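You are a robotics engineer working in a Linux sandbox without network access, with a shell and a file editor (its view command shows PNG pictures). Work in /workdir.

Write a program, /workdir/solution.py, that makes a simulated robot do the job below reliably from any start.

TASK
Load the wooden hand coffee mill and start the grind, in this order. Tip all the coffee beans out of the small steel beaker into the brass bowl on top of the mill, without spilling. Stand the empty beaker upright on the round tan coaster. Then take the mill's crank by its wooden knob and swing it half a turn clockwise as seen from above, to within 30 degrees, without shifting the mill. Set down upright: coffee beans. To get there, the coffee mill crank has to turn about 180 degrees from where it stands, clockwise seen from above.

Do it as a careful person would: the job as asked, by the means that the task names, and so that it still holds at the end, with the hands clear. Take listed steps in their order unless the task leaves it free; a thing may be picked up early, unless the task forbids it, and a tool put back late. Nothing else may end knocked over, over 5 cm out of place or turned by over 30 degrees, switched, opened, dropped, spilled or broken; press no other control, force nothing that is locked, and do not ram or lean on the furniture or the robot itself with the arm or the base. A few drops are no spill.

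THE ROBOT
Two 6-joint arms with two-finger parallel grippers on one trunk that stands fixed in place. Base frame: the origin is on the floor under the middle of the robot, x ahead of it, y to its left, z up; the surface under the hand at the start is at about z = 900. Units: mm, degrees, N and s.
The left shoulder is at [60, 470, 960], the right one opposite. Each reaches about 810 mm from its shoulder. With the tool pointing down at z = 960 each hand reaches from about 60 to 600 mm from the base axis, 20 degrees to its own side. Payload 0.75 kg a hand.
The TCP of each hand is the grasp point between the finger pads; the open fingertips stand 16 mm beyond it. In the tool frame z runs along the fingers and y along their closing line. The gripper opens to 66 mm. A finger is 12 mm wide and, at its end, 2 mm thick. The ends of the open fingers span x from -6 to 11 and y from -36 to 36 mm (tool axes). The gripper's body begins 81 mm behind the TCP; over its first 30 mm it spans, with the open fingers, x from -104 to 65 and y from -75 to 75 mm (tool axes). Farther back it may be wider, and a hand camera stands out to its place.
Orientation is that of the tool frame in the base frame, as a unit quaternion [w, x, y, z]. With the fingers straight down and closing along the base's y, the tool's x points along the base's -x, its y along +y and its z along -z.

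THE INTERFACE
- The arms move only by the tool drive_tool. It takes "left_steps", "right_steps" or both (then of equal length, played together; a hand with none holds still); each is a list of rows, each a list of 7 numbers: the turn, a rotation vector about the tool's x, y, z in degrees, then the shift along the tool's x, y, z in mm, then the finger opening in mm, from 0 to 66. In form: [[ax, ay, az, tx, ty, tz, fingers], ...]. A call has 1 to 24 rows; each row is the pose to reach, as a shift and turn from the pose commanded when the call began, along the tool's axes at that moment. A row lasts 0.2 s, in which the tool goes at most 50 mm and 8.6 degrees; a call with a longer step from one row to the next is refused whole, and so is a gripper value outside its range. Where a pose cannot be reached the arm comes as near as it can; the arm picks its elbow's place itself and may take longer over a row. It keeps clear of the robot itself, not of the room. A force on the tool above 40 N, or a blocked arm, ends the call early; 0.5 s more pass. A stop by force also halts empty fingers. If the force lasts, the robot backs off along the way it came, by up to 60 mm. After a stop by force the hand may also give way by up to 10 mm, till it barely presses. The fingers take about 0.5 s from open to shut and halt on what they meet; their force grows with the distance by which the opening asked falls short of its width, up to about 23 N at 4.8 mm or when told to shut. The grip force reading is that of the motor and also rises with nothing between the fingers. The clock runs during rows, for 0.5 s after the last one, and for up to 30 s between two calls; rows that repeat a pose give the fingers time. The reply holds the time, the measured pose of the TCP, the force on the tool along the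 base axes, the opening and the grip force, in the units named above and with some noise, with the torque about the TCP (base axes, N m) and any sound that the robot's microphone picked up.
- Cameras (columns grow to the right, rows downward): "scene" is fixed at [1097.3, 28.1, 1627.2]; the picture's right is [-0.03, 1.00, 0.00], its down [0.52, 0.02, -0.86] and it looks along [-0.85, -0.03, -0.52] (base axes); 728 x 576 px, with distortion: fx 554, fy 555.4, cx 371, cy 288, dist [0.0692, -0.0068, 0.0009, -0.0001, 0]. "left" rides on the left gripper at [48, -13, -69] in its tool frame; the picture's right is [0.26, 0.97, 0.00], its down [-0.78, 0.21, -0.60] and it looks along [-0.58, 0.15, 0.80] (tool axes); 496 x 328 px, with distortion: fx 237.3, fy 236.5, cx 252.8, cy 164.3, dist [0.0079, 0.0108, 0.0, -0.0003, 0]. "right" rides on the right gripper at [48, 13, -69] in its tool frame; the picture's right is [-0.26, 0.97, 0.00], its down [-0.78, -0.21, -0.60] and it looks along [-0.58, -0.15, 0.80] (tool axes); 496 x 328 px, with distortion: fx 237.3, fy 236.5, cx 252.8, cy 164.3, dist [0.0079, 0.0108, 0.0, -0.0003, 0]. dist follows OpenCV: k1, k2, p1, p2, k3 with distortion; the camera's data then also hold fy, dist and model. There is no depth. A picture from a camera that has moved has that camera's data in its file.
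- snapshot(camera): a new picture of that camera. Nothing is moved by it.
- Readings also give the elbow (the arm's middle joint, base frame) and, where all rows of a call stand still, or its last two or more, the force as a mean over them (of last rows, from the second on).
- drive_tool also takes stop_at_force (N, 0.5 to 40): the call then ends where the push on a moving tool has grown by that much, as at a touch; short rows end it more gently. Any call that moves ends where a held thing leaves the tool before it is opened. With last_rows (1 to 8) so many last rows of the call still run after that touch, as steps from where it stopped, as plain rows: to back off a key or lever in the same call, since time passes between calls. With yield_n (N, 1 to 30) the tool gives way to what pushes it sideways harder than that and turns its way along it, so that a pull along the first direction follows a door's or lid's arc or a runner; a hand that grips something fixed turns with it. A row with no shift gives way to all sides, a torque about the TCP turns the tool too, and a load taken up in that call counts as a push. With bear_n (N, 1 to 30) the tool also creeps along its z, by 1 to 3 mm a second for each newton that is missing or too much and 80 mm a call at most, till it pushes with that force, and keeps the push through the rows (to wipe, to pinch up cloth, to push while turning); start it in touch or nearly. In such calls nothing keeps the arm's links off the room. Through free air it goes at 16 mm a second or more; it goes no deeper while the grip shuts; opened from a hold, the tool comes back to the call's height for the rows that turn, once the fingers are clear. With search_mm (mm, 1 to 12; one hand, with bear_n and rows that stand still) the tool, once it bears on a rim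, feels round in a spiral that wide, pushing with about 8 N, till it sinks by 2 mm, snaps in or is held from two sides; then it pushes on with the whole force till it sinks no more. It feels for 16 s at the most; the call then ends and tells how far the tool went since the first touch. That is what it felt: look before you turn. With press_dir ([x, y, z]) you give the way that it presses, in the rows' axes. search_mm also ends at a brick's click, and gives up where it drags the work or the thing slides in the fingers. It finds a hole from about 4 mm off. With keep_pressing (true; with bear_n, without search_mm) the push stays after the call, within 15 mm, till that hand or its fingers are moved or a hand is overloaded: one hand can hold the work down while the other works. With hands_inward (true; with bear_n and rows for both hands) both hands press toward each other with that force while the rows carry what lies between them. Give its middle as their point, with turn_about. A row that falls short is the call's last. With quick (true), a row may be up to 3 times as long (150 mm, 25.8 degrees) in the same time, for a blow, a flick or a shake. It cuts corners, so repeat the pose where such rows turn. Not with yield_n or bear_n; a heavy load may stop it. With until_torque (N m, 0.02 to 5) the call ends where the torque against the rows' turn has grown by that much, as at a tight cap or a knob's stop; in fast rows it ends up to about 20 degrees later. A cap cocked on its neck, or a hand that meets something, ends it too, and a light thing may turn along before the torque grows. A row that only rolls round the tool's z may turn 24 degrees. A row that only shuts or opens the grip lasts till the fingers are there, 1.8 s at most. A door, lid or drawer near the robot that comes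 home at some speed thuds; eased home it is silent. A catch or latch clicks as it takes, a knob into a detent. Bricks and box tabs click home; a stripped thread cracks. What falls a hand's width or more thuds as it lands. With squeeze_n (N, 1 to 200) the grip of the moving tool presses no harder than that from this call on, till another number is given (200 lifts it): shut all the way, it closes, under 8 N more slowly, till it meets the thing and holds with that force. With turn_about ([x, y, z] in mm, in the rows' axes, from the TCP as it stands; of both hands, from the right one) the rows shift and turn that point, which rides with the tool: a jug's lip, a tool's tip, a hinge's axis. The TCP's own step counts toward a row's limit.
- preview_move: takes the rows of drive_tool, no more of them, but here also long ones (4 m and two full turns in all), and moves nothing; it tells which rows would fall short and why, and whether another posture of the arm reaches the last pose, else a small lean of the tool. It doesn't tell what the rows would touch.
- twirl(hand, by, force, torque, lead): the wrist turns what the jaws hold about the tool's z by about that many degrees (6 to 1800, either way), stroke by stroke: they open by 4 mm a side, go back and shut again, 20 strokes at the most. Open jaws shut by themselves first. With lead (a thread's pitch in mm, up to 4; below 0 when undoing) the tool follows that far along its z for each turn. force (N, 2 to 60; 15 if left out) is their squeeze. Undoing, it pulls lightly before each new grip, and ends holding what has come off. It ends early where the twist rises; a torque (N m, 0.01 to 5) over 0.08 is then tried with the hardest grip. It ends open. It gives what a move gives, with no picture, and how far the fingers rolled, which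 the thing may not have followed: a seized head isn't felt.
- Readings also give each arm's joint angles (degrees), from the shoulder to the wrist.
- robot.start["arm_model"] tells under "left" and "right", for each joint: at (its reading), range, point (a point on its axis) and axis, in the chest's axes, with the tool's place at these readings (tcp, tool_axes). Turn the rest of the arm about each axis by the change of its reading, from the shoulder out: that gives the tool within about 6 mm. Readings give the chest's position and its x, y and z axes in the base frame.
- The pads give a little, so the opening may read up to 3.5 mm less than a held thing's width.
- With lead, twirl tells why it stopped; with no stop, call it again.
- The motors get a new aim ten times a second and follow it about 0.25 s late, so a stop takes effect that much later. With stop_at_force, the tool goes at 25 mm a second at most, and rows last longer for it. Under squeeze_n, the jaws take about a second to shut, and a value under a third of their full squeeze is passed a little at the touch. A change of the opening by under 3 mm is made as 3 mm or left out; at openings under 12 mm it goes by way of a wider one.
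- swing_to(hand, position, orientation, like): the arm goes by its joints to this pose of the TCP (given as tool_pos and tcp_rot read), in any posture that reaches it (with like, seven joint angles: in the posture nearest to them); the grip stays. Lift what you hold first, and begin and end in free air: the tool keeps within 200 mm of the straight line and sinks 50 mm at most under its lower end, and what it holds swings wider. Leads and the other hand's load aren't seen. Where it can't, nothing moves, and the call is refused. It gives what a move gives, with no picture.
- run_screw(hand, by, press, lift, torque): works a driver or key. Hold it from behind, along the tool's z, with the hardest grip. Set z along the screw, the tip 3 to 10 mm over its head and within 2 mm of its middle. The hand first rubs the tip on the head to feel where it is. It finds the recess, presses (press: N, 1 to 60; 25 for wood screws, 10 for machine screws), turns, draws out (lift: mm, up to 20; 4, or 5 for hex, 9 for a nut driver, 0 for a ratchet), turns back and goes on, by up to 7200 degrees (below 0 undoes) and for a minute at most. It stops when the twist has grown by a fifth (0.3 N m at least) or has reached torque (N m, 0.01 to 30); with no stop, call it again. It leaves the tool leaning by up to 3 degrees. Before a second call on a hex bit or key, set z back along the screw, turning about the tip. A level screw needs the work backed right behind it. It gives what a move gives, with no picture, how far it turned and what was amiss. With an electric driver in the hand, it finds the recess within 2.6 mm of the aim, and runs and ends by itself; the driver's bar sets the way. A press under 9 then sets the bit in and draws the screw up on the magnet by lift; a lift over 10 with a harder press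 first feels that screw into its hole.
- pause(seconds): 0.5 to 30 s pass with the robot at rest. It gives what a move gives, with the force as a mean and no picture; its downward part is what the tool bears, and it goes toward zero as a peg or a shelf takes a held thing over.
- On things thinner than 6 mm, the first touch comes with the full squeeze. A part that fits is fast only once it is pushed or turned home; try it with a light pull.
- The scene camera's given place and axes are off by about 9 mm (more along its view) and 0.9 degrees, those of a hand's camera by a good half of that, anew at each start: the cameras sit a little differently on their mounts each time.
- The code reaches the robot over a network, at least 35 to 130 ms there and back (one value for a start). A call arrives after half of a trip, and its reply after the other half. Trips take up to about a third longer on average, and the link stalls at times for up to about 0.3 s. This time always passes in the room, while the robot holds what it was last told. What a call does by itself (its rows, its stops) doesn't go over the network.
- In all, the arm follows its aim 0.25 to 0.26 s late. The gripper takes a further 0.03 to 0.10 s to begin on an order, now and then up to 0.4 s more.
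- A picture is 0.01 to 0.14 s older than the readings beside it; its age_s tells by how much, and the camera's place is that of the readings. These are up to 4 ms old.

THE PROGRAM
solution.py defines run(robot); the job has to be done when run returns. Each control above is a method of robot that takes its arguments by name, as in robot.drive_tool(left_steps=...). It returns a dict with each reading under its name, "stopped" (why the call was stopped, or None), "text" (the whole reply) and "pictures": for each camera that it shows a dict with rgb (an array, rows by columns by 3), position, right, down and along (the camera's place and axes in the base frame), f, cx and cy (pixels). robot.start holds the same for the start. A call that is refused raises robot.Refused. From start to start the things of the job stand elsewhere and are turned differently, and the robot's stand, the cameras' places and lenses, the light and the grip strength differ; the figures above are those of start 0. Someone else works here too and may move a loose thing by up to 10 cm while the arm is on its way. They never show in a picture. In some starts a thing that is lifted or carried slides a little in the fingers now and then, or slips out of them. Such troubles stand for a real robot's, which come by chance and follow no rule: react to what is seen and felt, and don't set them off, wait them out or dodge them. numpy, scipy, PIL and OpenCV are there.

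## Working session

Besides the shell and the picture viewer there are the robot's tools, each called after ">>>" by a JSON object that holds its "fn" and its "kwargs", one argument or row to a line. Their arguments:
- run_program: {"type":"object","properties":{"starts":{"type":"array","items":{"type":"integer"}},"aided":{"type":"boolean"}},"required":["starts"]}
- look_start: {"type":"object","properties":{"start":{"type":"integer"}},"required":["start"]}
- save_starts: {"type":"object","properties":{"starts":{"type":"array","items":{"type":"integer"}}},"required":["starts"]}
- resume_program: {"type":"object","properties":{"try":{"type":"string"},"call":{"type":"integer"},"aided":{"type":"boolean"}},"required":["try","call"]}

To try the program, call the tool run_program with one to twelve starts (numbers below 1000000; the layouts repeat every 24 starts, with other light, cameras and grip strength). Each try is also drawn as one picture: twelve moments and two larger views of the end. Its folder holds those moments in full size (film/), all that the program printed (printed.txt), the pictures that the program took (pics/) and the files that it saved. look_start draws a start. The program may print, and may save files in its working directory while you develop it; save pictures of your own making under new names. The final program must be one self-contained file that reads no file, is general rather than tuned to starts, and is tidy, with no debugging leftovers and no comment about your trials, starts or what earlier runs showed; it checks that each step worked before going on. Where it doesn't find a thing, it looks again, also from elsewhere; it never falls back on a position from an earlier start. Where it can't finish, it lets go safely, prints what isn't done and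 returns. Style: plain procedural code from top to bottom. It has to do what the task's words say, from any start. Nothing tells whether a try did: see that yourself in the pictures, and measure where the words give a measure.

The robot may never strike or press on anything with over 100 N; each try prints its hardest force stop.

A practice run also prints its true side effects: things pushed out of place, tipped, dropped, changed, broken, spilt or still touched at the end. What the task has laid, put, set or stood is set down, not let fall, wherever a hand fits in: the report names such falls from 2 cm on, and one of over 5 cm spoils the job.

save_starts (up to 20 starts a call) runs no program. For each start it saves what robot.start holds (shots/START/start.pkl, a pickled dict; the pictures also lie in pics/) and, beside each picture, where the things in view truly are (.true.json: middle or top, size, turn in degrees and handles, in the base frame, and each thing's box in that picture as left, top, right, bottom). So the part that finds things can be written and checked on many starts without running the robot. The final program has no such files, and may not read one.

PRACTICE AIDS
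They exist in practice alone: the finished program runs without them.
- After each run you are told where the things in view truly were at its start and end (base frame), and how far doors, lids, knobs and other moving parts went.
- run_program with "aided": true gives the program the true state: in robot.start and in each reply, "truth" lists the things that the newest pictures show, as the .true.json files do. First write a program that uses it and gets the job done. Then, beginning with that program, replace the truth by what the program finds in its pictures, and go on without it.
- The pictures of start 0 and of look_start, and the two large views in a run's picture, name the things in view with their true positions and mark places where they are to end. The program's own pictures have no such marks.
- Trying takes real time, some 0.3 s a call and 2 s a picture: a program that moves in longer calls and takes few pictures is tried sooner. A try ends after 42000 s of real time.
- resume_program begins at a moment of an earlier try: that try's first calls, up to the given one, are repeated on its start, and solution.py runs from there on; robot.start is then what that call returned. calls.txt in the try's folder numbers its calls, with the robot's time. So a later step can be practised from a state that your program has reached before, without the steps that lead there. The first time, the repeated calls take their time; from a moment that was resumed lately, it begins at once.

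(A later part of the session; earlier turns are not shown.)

```bash
cd /workdir && cat src/d_look.py
```

```text
# ---------------------------------------------------------------- looking

def adopt(w, name, result):
    """Takes a fit into the filter if it is good."""
    if result.quality < GOOD_FIT[name]:
        return False
    w.x, w.cov = result.x, result.cov
    w.known.add(name)
    return True


def find_crank(w, view):
    """Finds the crank from above, where its steel arm is a bright stripe across the dark bowl."""
    view.eye, view.rot = camera_pose(w, view)
    angles = np.arange(0, 360, 2.0)
    middle = thing_pose(w, "mill")[0] + CRANK_TOP * Z + toward(angles)[:, None] * np.arange(13, 46, 2)[:, None]
    on, left, right = (np.log(sample(view.image, project(view, middle + side * toward(angles + 90)[:, None])) + 0.1)
                       [..., 2] for side in (0, -11, 11))
    contrast = np.mean(on - np.maximum(left, right), 1)
    contrast = np.mean([np.roll(contrast, k) for k in (-2, -1, 0, 1, 2)], 0)
    result = fit(w, view, "crank", *reset(w.x, w.cov, "crank", angles[contrast.argmax()], [4]))
    result.quality = contrast.max() * (result.share > 0.25)
    return adopt(w, "crank", result)


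def find_knob(w, view):
    """Finds the tan knob from the side, within some centimetres of where it is expected."""
    view.eye, view.rot = camera_pose(w, view)
    knob, rot = thing_pose(w, "crank")
    ahead = unit(knob - view.eye)
    axes = np.array([unit(np.cross(Z, ahead)), Z, ahead])
    offsets = np.stack(grid(np.arange(-36, 37, 1.5), np.arange(-27, 28, 1.5), [-18, -9, 0, 9, 18]), 1)
    face = np.stack(grid([-8, 0, 8], [-15, -5, 5, 15], [0]), 1)
    red, _, blue = np.log(sample(view.image, project(view, knob + (offsets[:, None] + face) @ axes)) + 0.06).T
    offsets = offsets[(red - blue > 0.15).mean(0) > 0.9]
    if not len(offsets):
        return False
    scores = match(view, edge_field(view, 1.6), "crank", knob + offsets @ axes, rot)
    slopes = pose_slopes(w, view, "crank", w.x)[3:]
    gain = w.cov @ slopes.T @ np.linalg.inv(slopes @ w.cov @ slopes.T + 0.01 * np.eye(3))
    guesses = [None] + [w.x + gain @ (offset @ axes) for offset in distinct(scores, offsets, 3, 5)]
    result = max((fit(w, view, "crank", w.x, w.cov, guess) for guess in guesses), key=credit)
    return result.surprise < 30 and adopt(w, "crank", result)


def find_bridge(w, view):
    """Tells from which of the mill's four sides the dark iron bridge reaches over the brass bowl."""
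    view.eye, view.rot = camera_pose(w, view)
    sides = np.arange(0, 360, 90)
    rays = toward(w.x[AT["mill"]][2] + sides)[:, None] * np.linspace(18, 44, 12)[:, None]
    light, blue, _ = colours(view, thing_pose(w, "mill")[0] + rays + 180 * Z).T
    w.x[AT["bridge"]] = sides[np.argmax(blue - 0.2 * light)]


def observe(w, view, name):
    """Measures a thing that stands on the table: where it was, or near by if it fits clearly better there."""
    view.eye, view.rot = camera_pose(w, view)
    foot, rot = thing_pose(w, name)
    if seen_outline(w, view, name, foot, rot)[4] < 0.4:
        return False
    result = search(w, view, name, foot[:2] - 130, foot[:2] + 130)
    fits = [fit(w, view, name, w.x, w.cov, guess) for guess in ([None, result.x] if result.quality else [None])]
    unmoved = max(fits, key=lambda each: credit(each) * (each.surprise < 25))
    if unmoved.surprise < 25 and unmoved.quality > result.quality - 0.08:
        result = unmoved
    found = adopt(w, name, result)
    if found and name == "mill" and np.linalg.norm(thing_pose(w, name)[0] - foot) > 25:
        w.known.discard("crank")
    return found


def look(w, hand, target, elevation, distance, heading=None, room=45):
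    """Takes a picture of a point from about this elevation, distance and heading, with a free line of sight."""
    mount, now = w.mounts[hand], aimed_joints(w, hand)
    ray = unit(np.array([0, -0.22, 1])) @ mount.rot
    align = about(unit(np.cross(ray, Z)), np.degrees(np.arccos(ray[2])))
    aside, steeper, roll, farther = grid(np.arange(-75, 76, 15), [-16, -8, 0, 8], np.arange(0, 360, 30), [0, 45, 90])
    wanted = azimuth(target - SHOULDER[hand]) if heading is None else heading
    frame = pointing(wanted + aside, elevation + steeper, roll)
    eyes, rot = target - (distance + farther)[:, None] * frame[..., 2], frame @ align
    q = joint_path(hand, (eyes - rot @ mount.eye)[:, None], rot[:, None])
    merit = (path_merit(w, hand, q, room) - 0.5 * np.abs(steeper) - 0.06 * farther
             - (0.02 if heading is None else 0.2) * np.abs(aside) - 0.02 * np.abs(np.nan_to_num(q[:, 0]) - now).sum(1))
    around = target + 40 * np.vstack([0 * Z, toward(np.arange(0, 360, 60))])
    best = np.argsort(-merit)[:150]
    hidden = [1 - in_sight(w, hand, eyes[k], "mill" if target[2] > TABLE + 100 else "cup", around).mean() for k in best]
    goal = q[best[np.argmax(merit[best] - 60 * np.array(hidden))], 0]
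    if clearance(w, hand, goal) < 15:
        raise Stuck(f"the {hand} hand finds no place to look from")
    travel(w, hand, goal)
    return snapshot(w, hand)


def middle_of(w, name):
    return thing_pose(w, name)[0] + MIDDLE[name] * Z


def find(w, name, trust_scene=True):
    """Searches the whole table for a thing: with the scene camera, then with the hands' cameras from above."""
    w.known.discard(name)
    if trust_scene and adopt(w, name, search(w, snapshot(w, "scene"), name, *WORK_AREA)):
        return
    spots = [("left", 400, 180), ("left", 430, 0), ("right", 400, -280), ("right", 430, -50), ("left", 480, 330)]
    for elevation in (70, 50):
        for hand, x, y in spots if name != "cup" else spots[2:] + spots[:2]:
            spot = np.array([x, y, TABLE])
            if hand != w.holder:
                view = look(w, hand, spot, elevation, 380)
                found = adopt(w, name, search(w, view, name, spot[:2] - 190, spot[:2] + 190))
                rest(w, hand)
                if found:
                    return
    raise Stuck(f"the {name} is nowhere to be seen")


def inspect(w, hand, name, elevation, distance):
    """Looks at a thing from near by until it is seen where it is expected; gives that picture."""
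    for attempt in range(6):
        target = middle_of(w, name)
        heading = azimuth(target - SHOULDER[hand]) + (-40, 40)[attempt % 2] if attempt else None
        view = look(w, hand, target, elevation, distance + 15 * attempt, heading)
        if observe(w, view, name):
            if np.linalg.norm(middle_of(w, name) - target) < 50:
                return view
        elif attempt % 2:
            rest(w, hand)
            find(w, name, trust_scene=attempt == 1)
    raise Stuck(f"the {name} cannot be made out")


def inspect_mill(w, hand):
    """Measures the mill, its crank and its bridge from above."""
    for elevation in (72, 80, 64):
        view = inspect(w, hand, "mill", elevation, 260)
        if find_crank(w, view):
            find_bridge(w, view)
            if w.crank_goal is None:
                w.crank_goal = w.x[AT["crank"]][0] - w.x[AT["mill"]][2] - 180
            return view
    raise Stuck("the crank cannot be made out")


def rest(w, hand):
    travel(w, hand, w.arms[hand].home)


def survey(w):
    """Finds whatever is not known, with the scene camera first and then from near by."""
    for name in ("mill", "cup", "coaster"):
        if name not in w.known:
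            find(w, name)
    if "crank" not in w.known:
        hand = OTHER[w.holder or "right"]
        if not observe(w, inspect_mill(w, hand), "coaster") and hand == "left":
            inspect(w, hand, "coaster", 60, 260)
        rest(w, hand)
```

```bash
cd /workdir && cat src/e_job.py
```

```text
# ---------------------------------------------------------------- the beaker

def corner_path(pos, rot, back, up):
    """Tool poses (..., steps) that come `back` mm along the fingers' line to `pos`, and then rise by `up`."""
    offsets = (np.r_[np.linspace(-back, 0, 6), np.zeros(4)][:, None] * rot[..., None, :, 2]
               + np.r_[np.zeros(5), np.linspace(0, up, 5)][:, None] * Z)
    return pos[..., None, :] + offsets, np.broadcast_to(rot[..., None, :, :], offsets.shape + (3,))


def best_at_table(w, hand, pos, rot, penalty):
    """Of tool poses at a beaker that stands, the best one: its merit, its joint path in and up, and its rotation.

    The hand keeps to the robot's side of the beaker, since other things may stand beyond it.
    """
    q = joint_path(hand, *corner_path(pos, rot, 70, 55))
    centres, radii = arm_balls(hand, np.nan_to_num(q[:, :6]), OPEN)
    beyond = np.maximum((centres[..., 0] + radii).max((1, 2)) - np.maximum(pos[..., 0] + 50, 470), 0)
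    merit = (path_merit(w, hand, q, 28, ("cup", "table", "other arm")) - penalty - 0.5 * beyond
             - 0.06 * np.abs(np.nan_to_num(q[..., 3])).max(1))
    best = merit.argmax()
    return SimpleNamespace(merit=merit[best], path=q[best], rot=rot[best])


def plan_grip(w, hand, foot):
    heading, pitch = grid(azimuth(foot - SHOULDER[hand]) + np.arange(-80, 81, 8), [23, 27, 33, 40])
    return best_at_table(w, hand, foot + GRIP_HEIGHT * Z, pointing(heading, pitch), 0.8 * (pitch - 23))


def plan_set_down(w, hand, foot):
    held, lean = cup_in_tool(w)
    rot = about(Z, azimuth(foot - SHOULDER[hand]) + np.arange(-80, 81, 5) - azimuth(lean[2])) @ lean.T
    return best_at_table(w, hand, foot - rot @ held, rot, 0)


def holds_cup(w, hand):
    return abs(w.reply[f"{hand}_width"] - GRIP_WIDTH) < 9


def pick_cup(w, hand):
    """Takes the beaker by its sides and lifts it."""
    for _ in range(6):
        observe(w, inspect(w, hand, "cup", 55, 240), "mill")
        foot = thing_pose(w, "cup")[0]
        plan = plan_grip(w, hand, foot)
        if plan.merit < -20:
            raise Stuck(f"the beaker is out of the {hand} hand's reach")
        travel(w, hand, plan.path[0])
        for steps in (slice(0, 3), slice(3, 6)):
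            if not observe(w, snapshot(w, hand), "cup") or np.linalg.norm(thing_pose(w, "cup")[0] - foot) > 15:
                break
            line = corner_path(thing_pose(w, "cup")[0] + GRIP_HEIGHT * Z, plan.rot, 70, 0)[0]
            glide(w, hand, line[steps], plan.rot, mm=8)
        else:
            set_fingers(w, hand, 0, squeeze_n=200)
            if holds_cup(w, hand):
                pos, rot = tool_pose(w, hand)
                held = (thing_pose(w, "cup")[0] - pos) @ rot
                w.holder, w.grasp = hand, (held - Y * (held + GRIP_HEIGHT * rot[2])[1], rot.T)
                w.x, w.cov = reset(w.x, w.cov, "grasp", 0, PRIOR["grasp"])
                shift(w, hand, 20 * Z, mm=6)
                return shift(w, hand, 35 * Z, mm=10)
            set_fingers(w, hand, OPEN)
        follow(w, hand, plan.path[:1], mm=10)
    raise Stuck("the beaker cannot be picked up")


def take_cup(w):
    """Gets the beaker into the hand that reaches it best, unless one holds it already."""
    if not w.holder:
        foot = thing_pose(w, "cup")[0]
        hand = max(HANDS, key=lambda each: plan_grip(w, each, foot).merit - 0.03 * np.linalg.norm(foot - SHOULDER[each]))
        rest(w, OTHER[hand])
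        pick_cup(w, hand)


def observe_held(w, view):
    """Measures how the beaker sits in the fingers; it may have slid."""
    result = fit(w, view, "cup", w.x, w.cov)
    if result.quality < 0.7 or result.surprise > 20:
        up = cup_in_tool(w)[1][:, 2]
        for tip, slide in zip(*grid([-15, 0, 15], [-14, -6, 2, 10])):
            state = reset(w.x, w.cov, "grasp", w.x[AT["grasp"]] + np.r_[tip * Y, slide * up], [5.0] * 6)
            result = max(result, fit(w, view, "cup", *state), key=credit)
    return result.share > 0.35 and adopt(w, "cup", result)


def set_down(w, foot, rot):
    """Lowers the held beaker until it stands, lets go and draws the hand back."""
    hand, pos = w.holder, foot - rot @ cup_in_tool(w)[0]
    glide(w, hand, np.linspace(pos + 40 * Z, pos + 8 * Z, 4), rot, mm=8)
    for _ in range(10):
        shift(w, hand, -3 * Z, mm=2)
        held_up = tool_pose(w, hand)[0][2] - forward(hand, aimed_joints(w, hand))[0][2]
        if held_up > 4:
            break
    else:
        raise Stuck("the beaker finds no ground")
    shift(w, hand, (held_up - 2) * Z, mm=2)
    place = thing_pose(w, "cup")[0]
    set_fingers(w, hand, OPEN)
    w.holder = None
    w.x, w.cov = reset(w.x, w.cov, "cup", [place[0], place[1], foot[2] - TABLE], [3, 3, 0.5])
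    shift(w, hand, -70 * rot[:, 2], mm=8)


def put_aside(w, taker):
    """Stands the held beaker on a free spot of the table where the hand `taker` can get it."""
    hand = w.holder
    spots = np.stack(grid([330, 365, 400], np.arange(-225, 226, 25), [TABLE]), 1)
    for name, room in (("mill", 145), ("coaster", 95)):
        spots = spots[np.linalg.norm(spots - thing_pose(w, name)[0], axis=1) > room]
    merits = [min(plan_set_down(w, hand, spot).merit, plan_grip(w, taker, spot).merit) for spot in spots]
    if max(merits) < -10:
        raise Stuck("there is no free spot for the beaker")
    spot = spots[np.argmax(merits - 0.02 * spots[:, 0])]
    plan = plan_set_down(w, hand, spot)
    rest(w, OTHER[hand])
    travel(w, hand, plan.path[-1])
    set_down(w, spot, plan.rot)
    rest(w, hand)


def hand_over(w):
    """Passes the beaker to the other hand by way of the table."""
    taker = OTHER[w.holder]
    put_aside(w, taker)
    pick_cup(w, taker)


# ---------------------------------------------------------------- the pour

def pour_poses(w, side, swivel, lift, tilt):
    """Tool poses (..., tilts) that pour from one side of the bowl; `swivel` is the hand's angle round the beaker."""
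    foot, lean = cup_in_tool(w)
    side, swivel, lift = (np.asarray(value, float)[..., None] for value in (side, swivel, lift))
    lip = (thing_pose(w, "mill")[0] + toward(side) * np.interp(tilt, POUR_TILT, POUR_RADIUS)[:, None]
           + (BOWL_TOP + lift + np.interp(tilt, POUR_TILT, POUR_HEIGHT))[..., None] * Z)
    cup = about(Z, side + 180) @ about(Y, tilt)
    rot = cup @ about(Z, -swivel - azimuth(lean[2])) @ lean.T
    return lip - apply(cup, [CUP_RIM, 0, CUP_HEIGHT]) - apply(rot, foot), rot


def plan_pour(w, hand):
    """The side, swivel and extra height for a pour that keeps clear of the mill, its bridge and its crank."""
    w = SimpleNamespace(**{**vars(w), "holder": hand})
    mill = thing_pose(w, "mill")[0]
    side, swivel, lift = grid(azimuth(SHOULDER[hand] - mill) + np.arange(-120, 121, 10), np.arange(-110, 111, 10),
                              [0, 6, 12])
    q = joint_path(hand, *pour_poses(w, side, swivel, lift, np.linspace(0, POUR_TILT[-1], 11)))
    gap = clearance(w, hand, q, ("other arm",), GRIP_WIDTH).min(1)
    in_the_way = w.x[AT["mill"]][2] + w.x[AT["bridge"]][0], w.x[AT["crank"]][0]
    free = np.min([np.abs(wrap(side - angle)) for angle in in_the_way], 0)
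    beyond = np.maximum(forward(hand, np.nan_to_num(q))[3][..., 0].max(1) - mill[0] + 50, 0)
    merit = (np.minimum(gap, 30) - 4 * np.maximum(5 - gap, 0) - awkwardness(q) - 1.2 * lift - 0.03 * beyond
             + 0.05 * free - 0.2 * np.maximum(65 - free, 0))
    best = merit.argmax()
    return SimpleNamespace(merit=merit[best], gap=gap[best], path=q[best], way=(side[best], swivel[best], lift[best]))


def tip(w, way, tilt, degrees):
    """Tilts the held beaker about its lip, from where it is to this tilt, by so many degrees in a row."""
    now = np.degrees(np.arccos(np.clip(thing_pose(w, "cup")[1][2, 2], -1, 1)))
    tilts = np.linspace(now, tilt, int(abs(tilt - now) / 5) + 2)[1:]
    glide(w, w.holder, *pour_poses(w, *way, tilts), degrees=degrees, mm=8)


def in_line(w, view):
    """Measures the mill and the held beaker in one picture; tells whether the mill still stands where it was."""
    before = thing_pose(w, "mill")[0]
    seen = observe(w, view, "mill")
    observe_held(w, view)
    return seen and np.linalg.norm(thing_pose(w, "mill")[0] - before) < 15


def beans_left(w, view):
    return False


def pour(w, plan):
    """Tips the beans into the bowl while the other hand's camera watches; tells whether the beaker is empty."""
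    hand, watcher, side = w.holder, OTHER[w.holder], plan.way[0]
    rest(w, watcher)
    travel(w, hand, plan.path[0])
    w.arms[hand].ahead = plan.path
    view = look(w, watcher, thing_pose(w, "mill")[0] + BOWL_TOP * Z + 45 * toward(side), 52, 240, side)
    w.arms[hand].ahead = []
    if not in_line(w, view):
        w.known.discard("crank")
        return False
    try:
        for tilt in (45, 70):
            tip(w, plan.way, tilt, 4)
            if not in_line(w, snapshot(w, watcher)):
                w.known.discard("crank")
                return False
        tip(w, plan.way, POUR_TILT[-1], 1.2)
        w.reply = w.robot.pause(seconds=1.5)
        tip(w, plan.way, 45, 4)
        view = snapshot(w, watcher)
        in_line(w, view)
        return not beans_left(w, view)
    finally:
        tip(w, plan.way, 0, 5)


def load_mill(w):
    """Picks up the beaker and empties it into the mill, with the hand that has more room for it."""
    for _ in range(5):
        survey(w)
        take_cup(w)
        if "crank" not in w.known:
            continue
        plan, other = (plan_pour(w, hand) for hand in (w.holder, OTHER[w.holder]))
        if other.gap > 2 and other.merit > plan.merit + 15:
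            hand_over(w)
        elif plan.gap < 2:
            raise Stuck("there is no room to pour")
        elif pour(w, plan):
            w.emptied = True
            return rest(w, OTHER[w.holder])
    raise Stuck("the beaker does not come empty")


# ---------------------------------------------------------------- the coaster

def cup_on_coaster(w):
    return not w.holder and np.linalg.norm(w.x[AT["cup"]][:2] - w.x[AT["coaster"]]) < 14


def stand_on_coaster(w):
    """Stands the beaker on the coaster and checks that it is there."""
    for _ in range(7):
        survey(w)
        take_cup(w)
        hand, watcher = w.holder, OTHER[w.holder]
        top = thing_pose(w, "coaster")[0] + COASTER_HEIGHT * Z
        plan = plan_set_down(w, hand, top)
        if plan.merit < min(12, plan_set_down(w, watcher, top).merit):
            hand_over(w)
            continue
        if plan.merit < -15:
            raise Stuck("the coaster is out of reach")
        rest(w, watcher)
        travel(w, hand, plan.path[-1])
        observe_held(w, inspect(w, watcher, "coaster", 40, 260))
        rest(w, watcher)
        if np.linalg.norm(thing_pose(w, "coaster")[0][:2] - top[:2]) > 20:
            continue
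        top = thing_pose(w, "coaster")[0] + COASTER_HEIGHT * Z
        set_down(w, top, plan_set_down(w, hand, top).rot)
        observe(w, inspect(w, hand, "cup", 60, 240), "coaster")
        if cup_on_coaster(w):
            return rest(w, hand)
    raise Stuck("the beaker does not come to stand on the coaster")


# ---------------------------------------------------------------- the crank

def crank_to_go(w):
    """How many degrees the crank has yet to turn clockwise on the mill."""
    return (w.x[AT["crank"]][0] - w.x[AT["mill"]][2] - w.crank_goal + 90) % 360 - 90


def stroke_poses(w, heading, pitch, sweep, along):
    """Tool poses (..., steps) that come up to the knob, take it clockwise by `sweep` and draw back; and the knob's way.

    The knob is fixed to the crank, so the hand turns with it, by the share `along`; `heading` is its heading halfway.
    The hand bears a little down and outward, which keeps the mill on its feet.
    """
    share = np.r_[0, 0, np.linspace(0, 1, 9), 1, 1]
    bearing = np.interp(share, [0, 0.125, 1], [0, 0.4, 1])[:, None]
    back = np.r_[58, 30, np.full(9, 3), 30, 58][:, None]
    heading, pitch, sweep, along = (np.asarray(value, float)[..., None] for value in (heading, pitch, sweep, along))
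    knob = thing_pose(w, "mill")[0] + (CRANK_LENGTH + 2 * bearing) * toward(w.x[AT["crank"]][0] - sweep * share)
    rot = pointing(heading - along * sweep * (share - 0.5), pitch + 0 * share)
    return knob + (KNOB_GRIP - 9 * bearing) * Z - back * rot[..., 2] - 3 * rot[..., 0], rot, knob


def plan_stroke(w, hand):
    """The best next stroke of one hand: a long one, clear of the mill, that pushes the knob with a finger's face."""
    mill, to_go = thing_pose(w, "mill")[0], crank_to_go(w)
    sweeps = to_go / np.unique(np.ceil(abs(to_go) / np.array([66, 48, 36, 24])))
    heading, pitch, sweep, along = grid(azimuth(mill - SHOULDER[hand]) + np.arange(-70, 71, 7), np.arange(4, 56, 5),
                                        sweeps, [1, 0.7])
    pos, rot, knob = stroke_poses(w, heading, pitch, sweep, along)
    q = joint_path(hand, pos, rot)
    centres, radii = arm_balls(hand, np.nan_to_num(q), OPEN)
    over_crank = (to_rod(centres, mill + 196 * Z, knob[:, :, None] + 196 * Z, 7) - radii).min((1, 2))
    askew = np.abs(np.sin(np.radians(w.x[AT["crank"]][0] - sweep / 2 - heading)))
    merit = (path_merit(w, hand, q, np.minimum(over_crank, 12), ("crank", "other arm")) - 3 * askew
             + np.abs(sweep) * (0.1 - 0.3 * (1 - along)) - 0.02 * np.abs(np.nan_to_num(q[..., 3])).max(1))
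    best = merit.argmax()
    return SimpleNamespace(merit=merit[best], hand=hand, start=q[best, 0],
                           way=(heading[best], pitch[best], sweep[best], along[best]))


def stroke(w, plan):
    """Takes the knob, swings it by one stroke and lets go; does nothing if the knob is not where it is expected.

    The grip is light, so that the fingers slip on the knob before they drag the mill.
    """
    hand = plan.hand
    travel(w, hand, plan.start)
    for step in (1, 2):
        if not find_knob(w, snapshot(w, hand)):
            return follow(w, hand, plan.start[None], mm=8)
        pos, rot, _ = stroke_poses(w, *plan.way)
        glide(w, hand, pos[step:step + 1], rot[step], mm=6)
    if abs(set_fingers(w, hand, 0, squeeze_n=KNOB_SQUEEZE) - 2 * KNOB_RADIUS) < 5:
        with suppress(Stopped):
            glide(w, hand, pos[3:-2], rot[3:-2], mm=4, degrees=3)
        w.x, w.cov = reset(w.x, w.cov, "crank", azimuth(tool_pose(w, hand)[0] - thing_pose(w, "mill")[0]), [5])
    set_fingers(w, hand, OPEN)
    shift(w, hand, -55 * tool_pose(w, hand)[1][:, 2], mm=8)


def turn_crank(w):
    """Takes the crank by its knob half a turn clockwise, stroke by stroke, and measures how far it went."""
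    survey(w)
    hand = "left" if thing_pose(w, "mill")[0][1] > 0 else "right"
    for _ in range(16):
        rest(w, OTHER[hand])
        inspect_mill(w, hand)
        if -20 < crank_to_go(w) < 10:
            return rest(w, hand)
        plan = max((plan_stroke(w, each) for each in HANDS), key=lambda each: each.merit + 2.5 * (each.hand == hand))
        if plan.merit < -12:
            raise Stuck("the knob is out of reach")
        if plan.hand == hand:
            stroke(w, plan)
        hand = plan.hand
    raise Stuck("the crank does not follow the hand")


# ---------------------------------------------------------------- the job

def begin(robot):
    """The program's knowledge of the world, before it has seen anything."""
    start = robot.start
    w = SimpleNamespace(robot=robot, reply=start, x=np.zeros(ENDS[-1]), known=set(), holder=None, grasp=None,
                        cov=np.diag(np.concatenate(list(PRIOR.values())) ** 2), pictured={}, mounts={}, arms={},
                        emptied=False, crank_goal=None)
    for hand in HANDS:
        q = w.pictured[hand] = read_joints(start, hand)
        w.mounts[hand] = find_mount(start["pictures"][hand], start, hand)
        w.arms[hand] = SimpleNamespace(command=None, aim=q, home=q, sense=np.zeros(6), ahead=[], opening=OPEN)
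    return w


def recover(w):
    """After a mishap: notes whether the beaker is still held, and gets the free hands out of the way."""
    if w.holder and not holds_cup(w, w.holder):
        w.holder = None
        w.known.discard("cup")
    for hand in HANDS:
        w.arms[hand].ahead = []
        if hand != w.holder:
            if w.arms[hand].opening < OPEN:
                set_fingers(w, hand, OPEN)
            rest(w, hand)


def run(robot):
    w = begin(robot)
    steps = [(load_mill, "tip the beans into the mill"), (stand_on_coaster, "stand the beaker on the coaster"),
             (turn_crank, "swing the crank half a turn")]
    for _ in range(6):
        try:
            recover(w)
            while steps:
                steps[0][0](w)
                steps.pop(0)
            print("Done: the beans are in the mill, the beaker stands on the coaster and the crank is turned.")
            return
        except (Stuck, robot.Refused) as trouble:
            print(f"Trouble while trying to {steps[0][1]}: {trouble}.")
    with suppress(Stuck, robot.Refused):
        recover(w)
        if w.holder:
            put_aside(w, w.holder)
    print("Not done: " + "; ".join(words for _, words in steps) + ".")
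```

```bash
cd /workdir && cat dev/z_log.py dev/show.py dev/multi.py dev/off.py kin.sh dev/kinsim.py; ./build.sh dev
```

```text
# ================= development logging =================
import pickle, time, traceback, sys
np.set_printoptions(precision=1, suppress=True, linewidth=200)
_LOG=[]; _TXT=open('log.txt','w'); _TRUTH={}; _N=[0]; _W=[None]
def note(*a):
    print(*a, file=_TXT, flush=True)
class _Robot:
    def __init__(s, r): s.r=r; s.start=r.start; s.Refused=r.Refused; s.n=0; s.take(r.start)
    def take(s, r):
        for t in r.get('truth') or []: _TRUTH[t['name']]=t
    def __getattr__(s, name):
        def call(**kw):
            s.n+=1
            try: r=getattr(s.r,name)(**kw)
            except s.Refused as e:
                note(s.n,name,'REFUSED',e); raise
            s.take(r)
            if name not in ('snapshot','pause'):
                h=kw.get('hand') or ('left' if 'left_steps' in kw else 'right')
                w=_W[0]; arm=w.arms[h]; p,R=read_pose(r,h); a,A,_,_=forward(h,arm.aim)
                stack=[f.name for f in traceback.extract_stack()[:-1] if f.name not in ('_run_module_as_main','_run_code','<module>','run','_run','call','drive','follow','wrapped')][-3:]
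                extra=[f'{k}={str(v)[:90]}' for k,v in r.items() if k not in ('text','pictures','truth','time_s') and not k.startswith(('left','right','chest')) and v]
                note(f"{s.n} t{r['time_s']:.1f} {'/'.join(stack)} {h[0]} n{len(kw.get(h+'_steps',[]))} pos{p} miss{p-a} rot{turn_vector(R@A.T)} q{read_joints(r,h).round(0).astype(int)} F{np.array(r[h+'_ft_force'])} w{r[h+'_width']} g{r[h+'_finger_force']}",*extra)
            _LOG.append((name,{k:v for k,v in kw.items()},{k:v for k,v in r.items() if k!='pictures'}))
            return r
        return call
_begin,_snapshot,_fit,_adopt,_run=begin,snapshot,fit,adopt,run
_LAST=[None]; _VIEWS=[]
def begin(robot):
    w=_W[0]=_begin(robot); note('mounts',{h:round(m.quality,2) for h,m in w.mounts.items()}); return w
def _state(w):
    return pickle.loads(pickle.dumps(SimpleNamespace(**{k:v for k,v in vars(w).items() if k not in('robot','reply')},reply={k:v for k,v in w.reply.items() if k!='pictures'})))
def snapshot(w,camera):
    v=_snapshot(w,camera); v.n=len(_VIEWS); v.drawn=[]; _LAST[0]=v
    stack=[f.name for f in traceback.extract_stack()[:-1] if f.name not in ('_run_module_as_main','_run_code','<module>','run','_run')][-3:]
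    v.tag='/'.join(stack); v.state=_state(w); v.truth=dict(_TRUTH); _VIEWS.append(v); note(f'   picture {v.n} {camera} {v.tag}')
    return v
def fit(w,view,name,x,cov,guess=None):
    r=_fit(w,view,name,x,cov,guess)
    if x is w.x and (r.quality<GOOD_FIT[name] or r.surprise>25): note(f'      poor {name} q{r.quality:.2f} share{r.share:.2f} surprise{r.surprise:.0f}')
    return r
def adopt(w,name,result):
    before=thing_pose(w,name)[0]; ok=_adopt(w,name,result); v=_LAST[0]
    foot,rot=thing_pose(w,name); t=_TRUTH.get({'mill':'coffee mill','cup':'coffee bean cup','coaster':'coaster','crank':'coffee mill crank'}[name])
    err=''
    if t:
        if name=='crank': err=f"err {wrap(w.x[AT['crank']][0]-azimuth(np.array(t['handles'][0])-t['pivot'])):.1f} {foot-t['handles'][0]} true mill {_TRUTH['coffee mill']['centre'][:2]} {_TRUTH['coffee mill']['yaw']} now {t['now']}"
        else:
            e=foot+rot[:,2]*{'mill':92,'cup':42.5,'coaster':3.5}[name]-t['centre']; err=f'err {e}'
            if name=='cup': err+=f" tilt {np.degrees(np.arccos(rot[2,2].clip(-1,1))):.0f}/{t.get('tilt')}"
    note(f"      {'adopt' if ok else 'FAIL'} {name} q{result.quality:.2f} share{result.share:.2f} surprise{result.surprise:.0f} at {foot} moved {foot-before} {err}", w.x[AT['grasp']] if name=='cup' and w.holder else w.x[AT[name]][-1].round(1) if name in('mill','crank') else '')
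    if ok:
        v.eye,v.rot=camera_pose(w,v); v.drawn.append(project(v,foot+seen_outline(w,v,name,foot,rot)[0]))
    return ok
def run(robot):
    t0=time.process_time()
    try: _run(_Robot(robot))
    except Exception: note(traceback.format_exc()); print(traceback.format_exc()[-400:])
    finally:
        for v in _VIEWS: v.image=np.clip(v.image*140+.5,0,255).astype(np.uint8); v.fingers=v.fingers.astype(np.uint8)
        pickle.dump((_LOG,_VIEWS),open('log.pkl','wb'))
        w=_W[0]; note('joints',w.x[AT['left joints']],w.x[AT['right joints']],'cpu',round(time.process_time()-t0))
import os;os.system('rm -f /tmp/a.png')
import sys,glob,pickle,numpy as np,cv2
sys.path[:0]=['/workdir']
from lib import sheet,label
def views(run,start):
    d=glob.glob(f'/workdir/runs/{int(run):03d}_start{start}')[0]
    return pickle.load(open(d+'/log.pkl','rb'))[1]
def image(v,k=1.0,dots=True):
    im=cv2.resize(v.image,None,fx=k,fy=k,interpolation=cv2.INTER_CUBIC) if v.camera!='scene' else cv2.resize(v.image,None,fx=k*.57,fy=k*.57,interpolation=cv2.INTER_AREA)
    kk=im.shape[0]/v.image.shape[0]
    for U in v.drawn if dots else []:
        for u in (U+.5)*kk-.5:
            x,y=int(round(u[0])),int(round(u[1]))
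            if 0<=y<im.shape[0] and 0<=x<im.shape[1]: im[y,x]=(0,255,0)
    return label(im,f'{v.n} {v.camera} {v.tag[-40:]}')
if __name__=='__main__':
    V=views(sys.argv[1],sys.argv[2]);ids=[int(a) for a in sys.argv[3:] if int(a)<len(V)] or range(len(V))
    k=1 if len(ids)>4 else 1.6
    sheet([image(V[i],k) for i in ids],3 if len(ids)>4 else 2,'/tmp/a.png')
import sys; sys.path[:0]=['/workdir/dev']
from show import *
ims=[]
for a in sys.argv[1:]:
    r,s,*ids=a.split(':');V=views(r,s)
    for i in ids[0].split(','): ims.append(image(V[int(i)],1))
sheet(ims,3,'/tmp/a.png')
import sys; sys.path[:0]=['/workdir']
from lib import *
import glob,time
for f in sorted(glob.glob('/workdir/src/*.py')): exec(compile(open(f).read(),f,'exec'))
np.set_printoptions(precision=1,suppress=True,linewidth=170)
class Fake:
    def __init__(s,d): s.d=d;s.start=d
    def snapshot(s,camera): return s.d
def blank(d):
    w=SimpleNamespace(robot=Fake(d),reply=d,x=np.zeros(ENDS[-1]),cov=np.diag(np.concatenate(list(PRIOR.values()))**2),known=set(),holder=None,grasp=None,pictured={h:read_joints(d,h) for h in HANDS})
    return w
def draw(w,view,names,x=None,size=None,r=None):
    x=w.x if x is None else x
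    view.eye,view.rot=camera_pose(w,view,x);U=[]
    for n in names:
        foot,rot=thing_pose(w,n,x);U.append(project(view,foot+seen_outline(w,view,n,foot,rot)[0]))
    U=np.vstack(U);rgb=np.clip(view.image*140,0,255).astype(np.uint8)
    if size is None or not len(U):
        im=rgb.copy();V=U
    else:
        c=(U.max(0)+U.min(0))/2;r=r or (U.max(0)-U.min(0)).max()/2+10;k=size/2/r;im=crop(rgb,c[0],c[1],r,k);V=(U-c+r)*k
    for u in V: cv2.circle(im,(int(round(u[0])),int(round(u[1]))),1,(0,255,0),-1)
    return im
import pickle
def replay(run,start,n):
    """the world and view as they were when picture n was taken"""
    d=glob.glob(f'/workdir/runs/{int(run):03d}_start{start}')[0]
    V=pickle.load(open(d+'/log.pkl','rb'))[1];v=V[n];v.image=v.image.astype(np.float32)/140;v.fingers=v.fingers.astype(np.float32)
    return v.state,v
cd /workdir; (python dev/kinsim.py 0 12 $@ > /tmp/k1 2>&1 & python dev/kinsim.py 12 24 $@ > /tmp/k2 2>&1; wait); cat /tmp/k1 /tmp/k2 | cut -c1-330
"""Runs the job with perfect arms and stubbed vision, to test the planning."""
exec(open('/workdir/dev/off.py').read())
import traceback
LINE=[];S=SimpleNamespace()
class Kin:
    class Refused(Exception): pass
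    def __init__(s,d): s.start=d;s.r={k:v for k,v in d.items() if k!='pictures'};s.n=0
    def sync(s,h):
        w=S.w;a=w.arms[h];q=a.aim;p,R,_,_=forward(h,q)
        if w.holder==h:
            f,l=cup_in_tool(w);ground=907 if np.linalg.norm((p+R@f)[:2]-S.T['coaster'])<40 else 900
            p=p+Z*max(0,ground-(p+R@f)[2])
        s.r=dict(s.r);s.r[h+'_joint angles']=np.insert(q*JOINT_SIGN[h],2,0).tolist();s.r[h+'_tool_pos']=p.tolist();s.r[h+'_tcp_rot']=np.roll(Rotation.from_matrix(R).as_quat(),1).tolist()
        s.r[h+'_width']=66. if a.opening>60 else 55. if p[2]<1060 or w.holder==h else 22.;s.r['stopped']=None;s.n+=1;return s.r
    def swing_to(s,hand,**k):
        w=S.w;q0=read_joints(s.r,hand);g=clearance(w,hand,np.linspace(q0,w.arms[hand].aim,40));S.gap=min(S.gap,g[3:-3].min()-min(0,min(g[0],g[-1])-20)*0)
        if g.min()<10: LINE.append(f'[swing {hand[0]} gap {g.min():.0f} ends {g[0]:.0f} {g[-1]:.0f}]')
        return s.sync(hand)
    def drive_tool(s,**k): return s.sync('left' if 'left_steps' in k else 'right')
    def pause(s,**k): return s.r
def snapshot(w,camera): return SimpleNamespace(camera=camera)
def put(w,name):
    if name=='cup' and name in w.known: return True
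    w.x[AT[name]]=S.T[name];w.known.add(name);return True
def find(w,name,trust_scene=True): put(w,name)
def observe(w,view,name): return put(w,name)
def observe_held(w,view): return True
def find_crank(w,view):
    if 'crank' not in w.known: put(w,'crank')
    return True
def find_knob(w,view): return True
def find_bridge(w,view): w.x[AT['bridge']]=180
def check_arrival(w,hand): pass
def fit(w,view,name,x,cov,guess=None): return SimpleNamespace(quality=1,surprise=0,share=1,x=x,cov=cov)
_begin=begin
def begin(r): S.w=_begin(r);return S.w
def spy(name,fmt):
    f=globals()[name]
    def g(*a,**k):
        r=f(*a,**k)
        if sys._getframe(1).f_code.co_name not in ('<lambda>','<listcomp>','put_aside'): LINE.append(fmt(a,r))
        return r
    globals()[name]=g
hd=lambda a,r:f'{wrap(azimuth(r.rot[:,2])-azimuth(a[2]-SHOULDER[a[1]])):.0f}/{-np.degrees(np.arcsin(r.rot[2,2])):.0f}'
spy('plan_grip',lambda a,r:f'grip{a[1][0].upper()} {r.merit:.0f} {hd(a,r)}')
spy('plan_set_down',lambda a,r:f'set{a[1][0].upper()} {r.merit:.0f}')
spy('plan_pour',lambda a,r:f'pour{a[1][0].upper()} {r.merit:.0f}')
spy('pour',lambda a,r:f'POUR {wrap(a[1].way[0]-a[0].x[AT["mill"]][2]):.0f}/{a[1].way[1]:.0f}/{a[1].way[2]:.0f} g{a[1].gap:.0f} q3 {a[1].path[:,2].min():.0f}')
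spy('hand_over',lambda a,r:'HO')
spy('set_down',lambda a,r:f'down@{a[1][0]:.0f},{a[1][1]:.0f}')
def print(*a,**k):
    if k: __builtins__.print(*a,**k)
    elif not a[0].startswith('Done'): LINE.append(a[0])
spy('stroke',lambda a,r:f'{a[1].hand[0].upper()}{a[1].merit:.0f}/{a[1].way[2]:.0f}')
def simulate(s,shake=0,seed=0):
    d,T=load(s);m=T['coffee mill'];rng=np.random.default_rng(seed*100+s)
    S.T={'mill':np.r_[m['centre'][:2],m['yaw']-90],'crank':m['yaw']-40,'cup':np.r_[T['coffee bean cup']['centre'][:2],0],'coaster':np.array(T['coaster']['centre'][:2])}
    while shake:
        n=rng.choice(['mill','cup','coaster']);new=dict(S.T);new[n]=new[n].copy();new[n][:2]+=toward(rng.uniform(0,360))[:2]*rng.uniform(.5,1)*shake
        D=lambda a,b:np.linalg.norm(new[a][:2]-new[b][:2])
        if D('mill','cup')>125 and D('mill','coaster')>135 and D('cup','coaster')>90 and 280<new[n][0]<570: S.T=new;LINE.append(f'{n}{new[n][:2].astype(int)}');break
    S.gap=999;r=Kin(d)
    try: run(r)
    except Stuck as e: LINE.append(f'STUCK {e} in '+'/'.join(f.name for f in traceback.extract_tb(e.__traceback__)[2:]))
    print(s,'|'.join(LINE),f'| gap {S.gap:.0f} n {r.n}',flush=True);LINE.clear()
if __name__=='__main__':
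    import os
    if os.environ.get('X'): exec(open('/workdir/dev/'+os.environ['X']).read())
    for s in range(int(sys.argv[1]),int(sys.argv[2])): simulate(s,float(sys.argv[3]) if len(sys.argv)>3 else 0,int(sys.argv[4]) if len(sys.argv)>4 else 0)
1494 solution.py
```

>>> {"fn": "run_program", "kwargs": {
  "starts": [0,2,3],
  "aided": true
}}

```text
start 0: the program ran to its end; ended at 316 s after 253 calls; force stops 0; side effects: bean cup tipped; bean cup was dropped, not set down; picture: runs/017_start0/film.png
truly, at the start (base frame, mm): coffee bean cup middle [333.0, -164.0, 943.0], turned 158.0 degrees; coffee mill middle [470.0, -63.0, 992.0], turned 90.0 degrees; coaster middle [398.0, 158.0, 903.0], turned -1.0 degrees; coffee mill crank middle [505.0, -21.0, 1113.0], turned to 40.0 degrees (shut 0.0, open 360.0); egg cup middle [330.0, -613.0, 924.0], turned 90.0 degrees; water jug middle [581.0, -392.0, 975.0], turned -100.0 degrees; kitchen scale tare button middle [569.0, 345.0, 919.0], slid to -0.0 (shut 0.0, open 2.0); wooden spoon middle [560.0, -640.0, 908.0], turned -87.0 degrees; kitchen scale middle [655.0, 400.0, 909.0], turned -90.0 degrees
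truly, at the end (base frame, mm): coffee bean cup middle [482.0, -170.0, 929.0], turned -109.0 degrees; coffee mill middle [470.0, -63.0, 992.0], turned 90.0 degrees; coaster middle [398.0, 158.0, 903.0], turned -1.0 degrees; coffee mill crank middle [505.0, -21.0, 1114.0], turned to 40.0 degrees (shut 0.0, open 360.0); egg cup middle [330.0, -613.0, 924.0], turned 90.0 degrees; water jug middle [581.0, -392.0, 975.0], turned -100.0 degrees; kitchen scale tare button middle [569.0, 345.0, 919.0], slid to -0.0 (shut 0.0, open 2.0); wooden spoon middle [560.0, -640.0, 908.0], turned -87.0 degrees; kitchen scale middle [655.0, 400.0, 909.0], turned -90.0 degrees
truly, parts that move: coffee mill crank turns from 0 (shut) to 360 (open) degrees: 40 at the start, 40 to 40 on the way, 40 at the end; kitchen scale tare button slides from 0 (shut) to 2 (open) mm: -0 at the start, -0 to -0 on the way, -0 at the end
Trouble while trying to tip the beans into the mill: the beaker slipped from the fingers.
Trouble while trying to tip the beans into the mill: the cup is nowhere to be seen.
Trouble while trying to tip the beans into the mill: the cup is nowhere to be seen.
Trouble while trying to tip the beans into the mill: the cup is nowhere to be seen.
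Trouble while trying to tip the beans into the mill: the cup is nowhere to be seen.
Trouble while trying to tip the beans into the mill: the cup is nowhere to be seen.
Not done: tip the beans into the mill; stand the beaker on the coaster; swing the crank half a turn.

start 2: the program ran to its end; ended at 221 s after 124 calls; force stops 0; side effects: none; picture: runs/017_start2/film.png
truly, at the start (base frame, mm): coffee bean cup middle [400.0, -291.0, 943.0], turned 157.0 degrees; coffee mill middle [466.0, -110.0, 992.0], turned 63.0 degrees; coaster middle [418.0, 123.0, 903.0], turned 155.0 degrees; coffee mill crank middle [516.0, -89.0, 1113.0], turned to 40.0 degrees (shut 0.0, open 360.0); egg cup middle [330.0, -596.0, 924.0], turned 90.0 degrees; water jug middle [581.0, -392.0, 975.0], turned -100.0 degrees; wooden spoon middle [560.0, -640.0, 908.0], turned -87.0 degrees; kitchen scale middle [655.0, 400.0, 909.0], turned -90.0 degrees
truly, at the end (base frame, mm): coffee bean cup middle [419.0, 122.0, 950.0], turned -108.0 degrees; coffee mill middle [466.0, -110.0, 992.0], turned 63.0 degrees; coaster middle [418.0, 123.0, 904.0], turned 155.0 degrees; coffee mill crank middle [418.0, -136.0, 1114.0], turned to 214.4 degrees (shut 0.0, open 360.0); egg cup middle [330.0, -596.0, 924.0], turned 90.0 degrees; water jug middle [581.0, -392.0, 975.0], turned -100.0 degrees; wooden spoon middle [560.0, -640.0, 908.0], turned -87.0 degrees; kitchen scale middle [655.0, 400.0, 909.0], turned -90.0 degrees
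truly, parts that move: coffee mill crank turns from 0 (shut) to 360 (open) degrees: 40 at the start, 40 to 214.4 on the way, 214.4 at the end; kitchen scale tare button slides from 0 (shut) to 2 (open) mm: -0 at the start, -0 to -0 on the way, -0 at the end; soda maker button slides from 0 (shut) to 12 (open) mm: -0 at the start, -0 to -0 on the way, -0 at the end
Done: the beans are in the mill, the beaker stands on the coaster and the crank is turned.

start 3: the program ran to its end; ended at 259 s after 143 calls; force stops 0; side effects: none; picture: runs/017_start3/film.png
truly, at the start (base frame, mm): coffee bean cup middle [375.0, -201.0, 943.0], turned -18.0 degrees; coffee mill middle [495.0, -28.0, 992.0], turned 71.0 degrees; coaster middle [306.0, 115.0, 903.0], turned -41.0 degrees; coffee mill crank middle [542.0, 0.0, 1113.0], turned to 40.0 degrees (shut 0.0, open 360.0); egg cup middle [389.0, -600.0, 924.0], turned 90.0 degrees; water jug middle [581.0, -492.0, 975.0], turned -100.0 degrees; kitchen scale tare button middle [569.0, 245.0, 919.0], slid to -0.0 (shut 0.0, open 2.0)
truly, at the end (base frame, mm): coffee bean cup middle [302.0, 113.0, 950.0], turned 17.0 degrees; coffee mill middle [495.0, -28.0, 992.0], turned 70.0 degrees; coaster middle [306.0, 115.0, 904.0], turned -41.0 degrees; coffee mill crank middle [451.0, -60.0, 1114.0], turned to 214.3 degrees (shut 0.0, open 360.0); egg cup middle [389.0, -600.0, 924.0], turned 90.0 degrees; water jug middle [581.0, -492.0, 975.0], turned -100.0 degrees; kitchen scale tare button middle [569.0, 245.0, 919.0], slid to -0.0 (shut 0.0, open 2.0)
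truly, parts that move: coffee mill crank turns from 0 (shut) to 360 (open) degrees: 40 at the start, 39.6 to 214.3 on the way, 214.3 at the end; kitchen scale tare button slides from 0 (shut) to 2 (open) mm: -0 at the start, -0 to -0 on the way, -0 at the end; soda maker button slides from 0 (shut) to 12 (open) mm: -0 at the start, -0 to -0 on the way, -0 at the end
Done: the beans are in the mill, the beaker stands on the coaster and the crank is turned.
```

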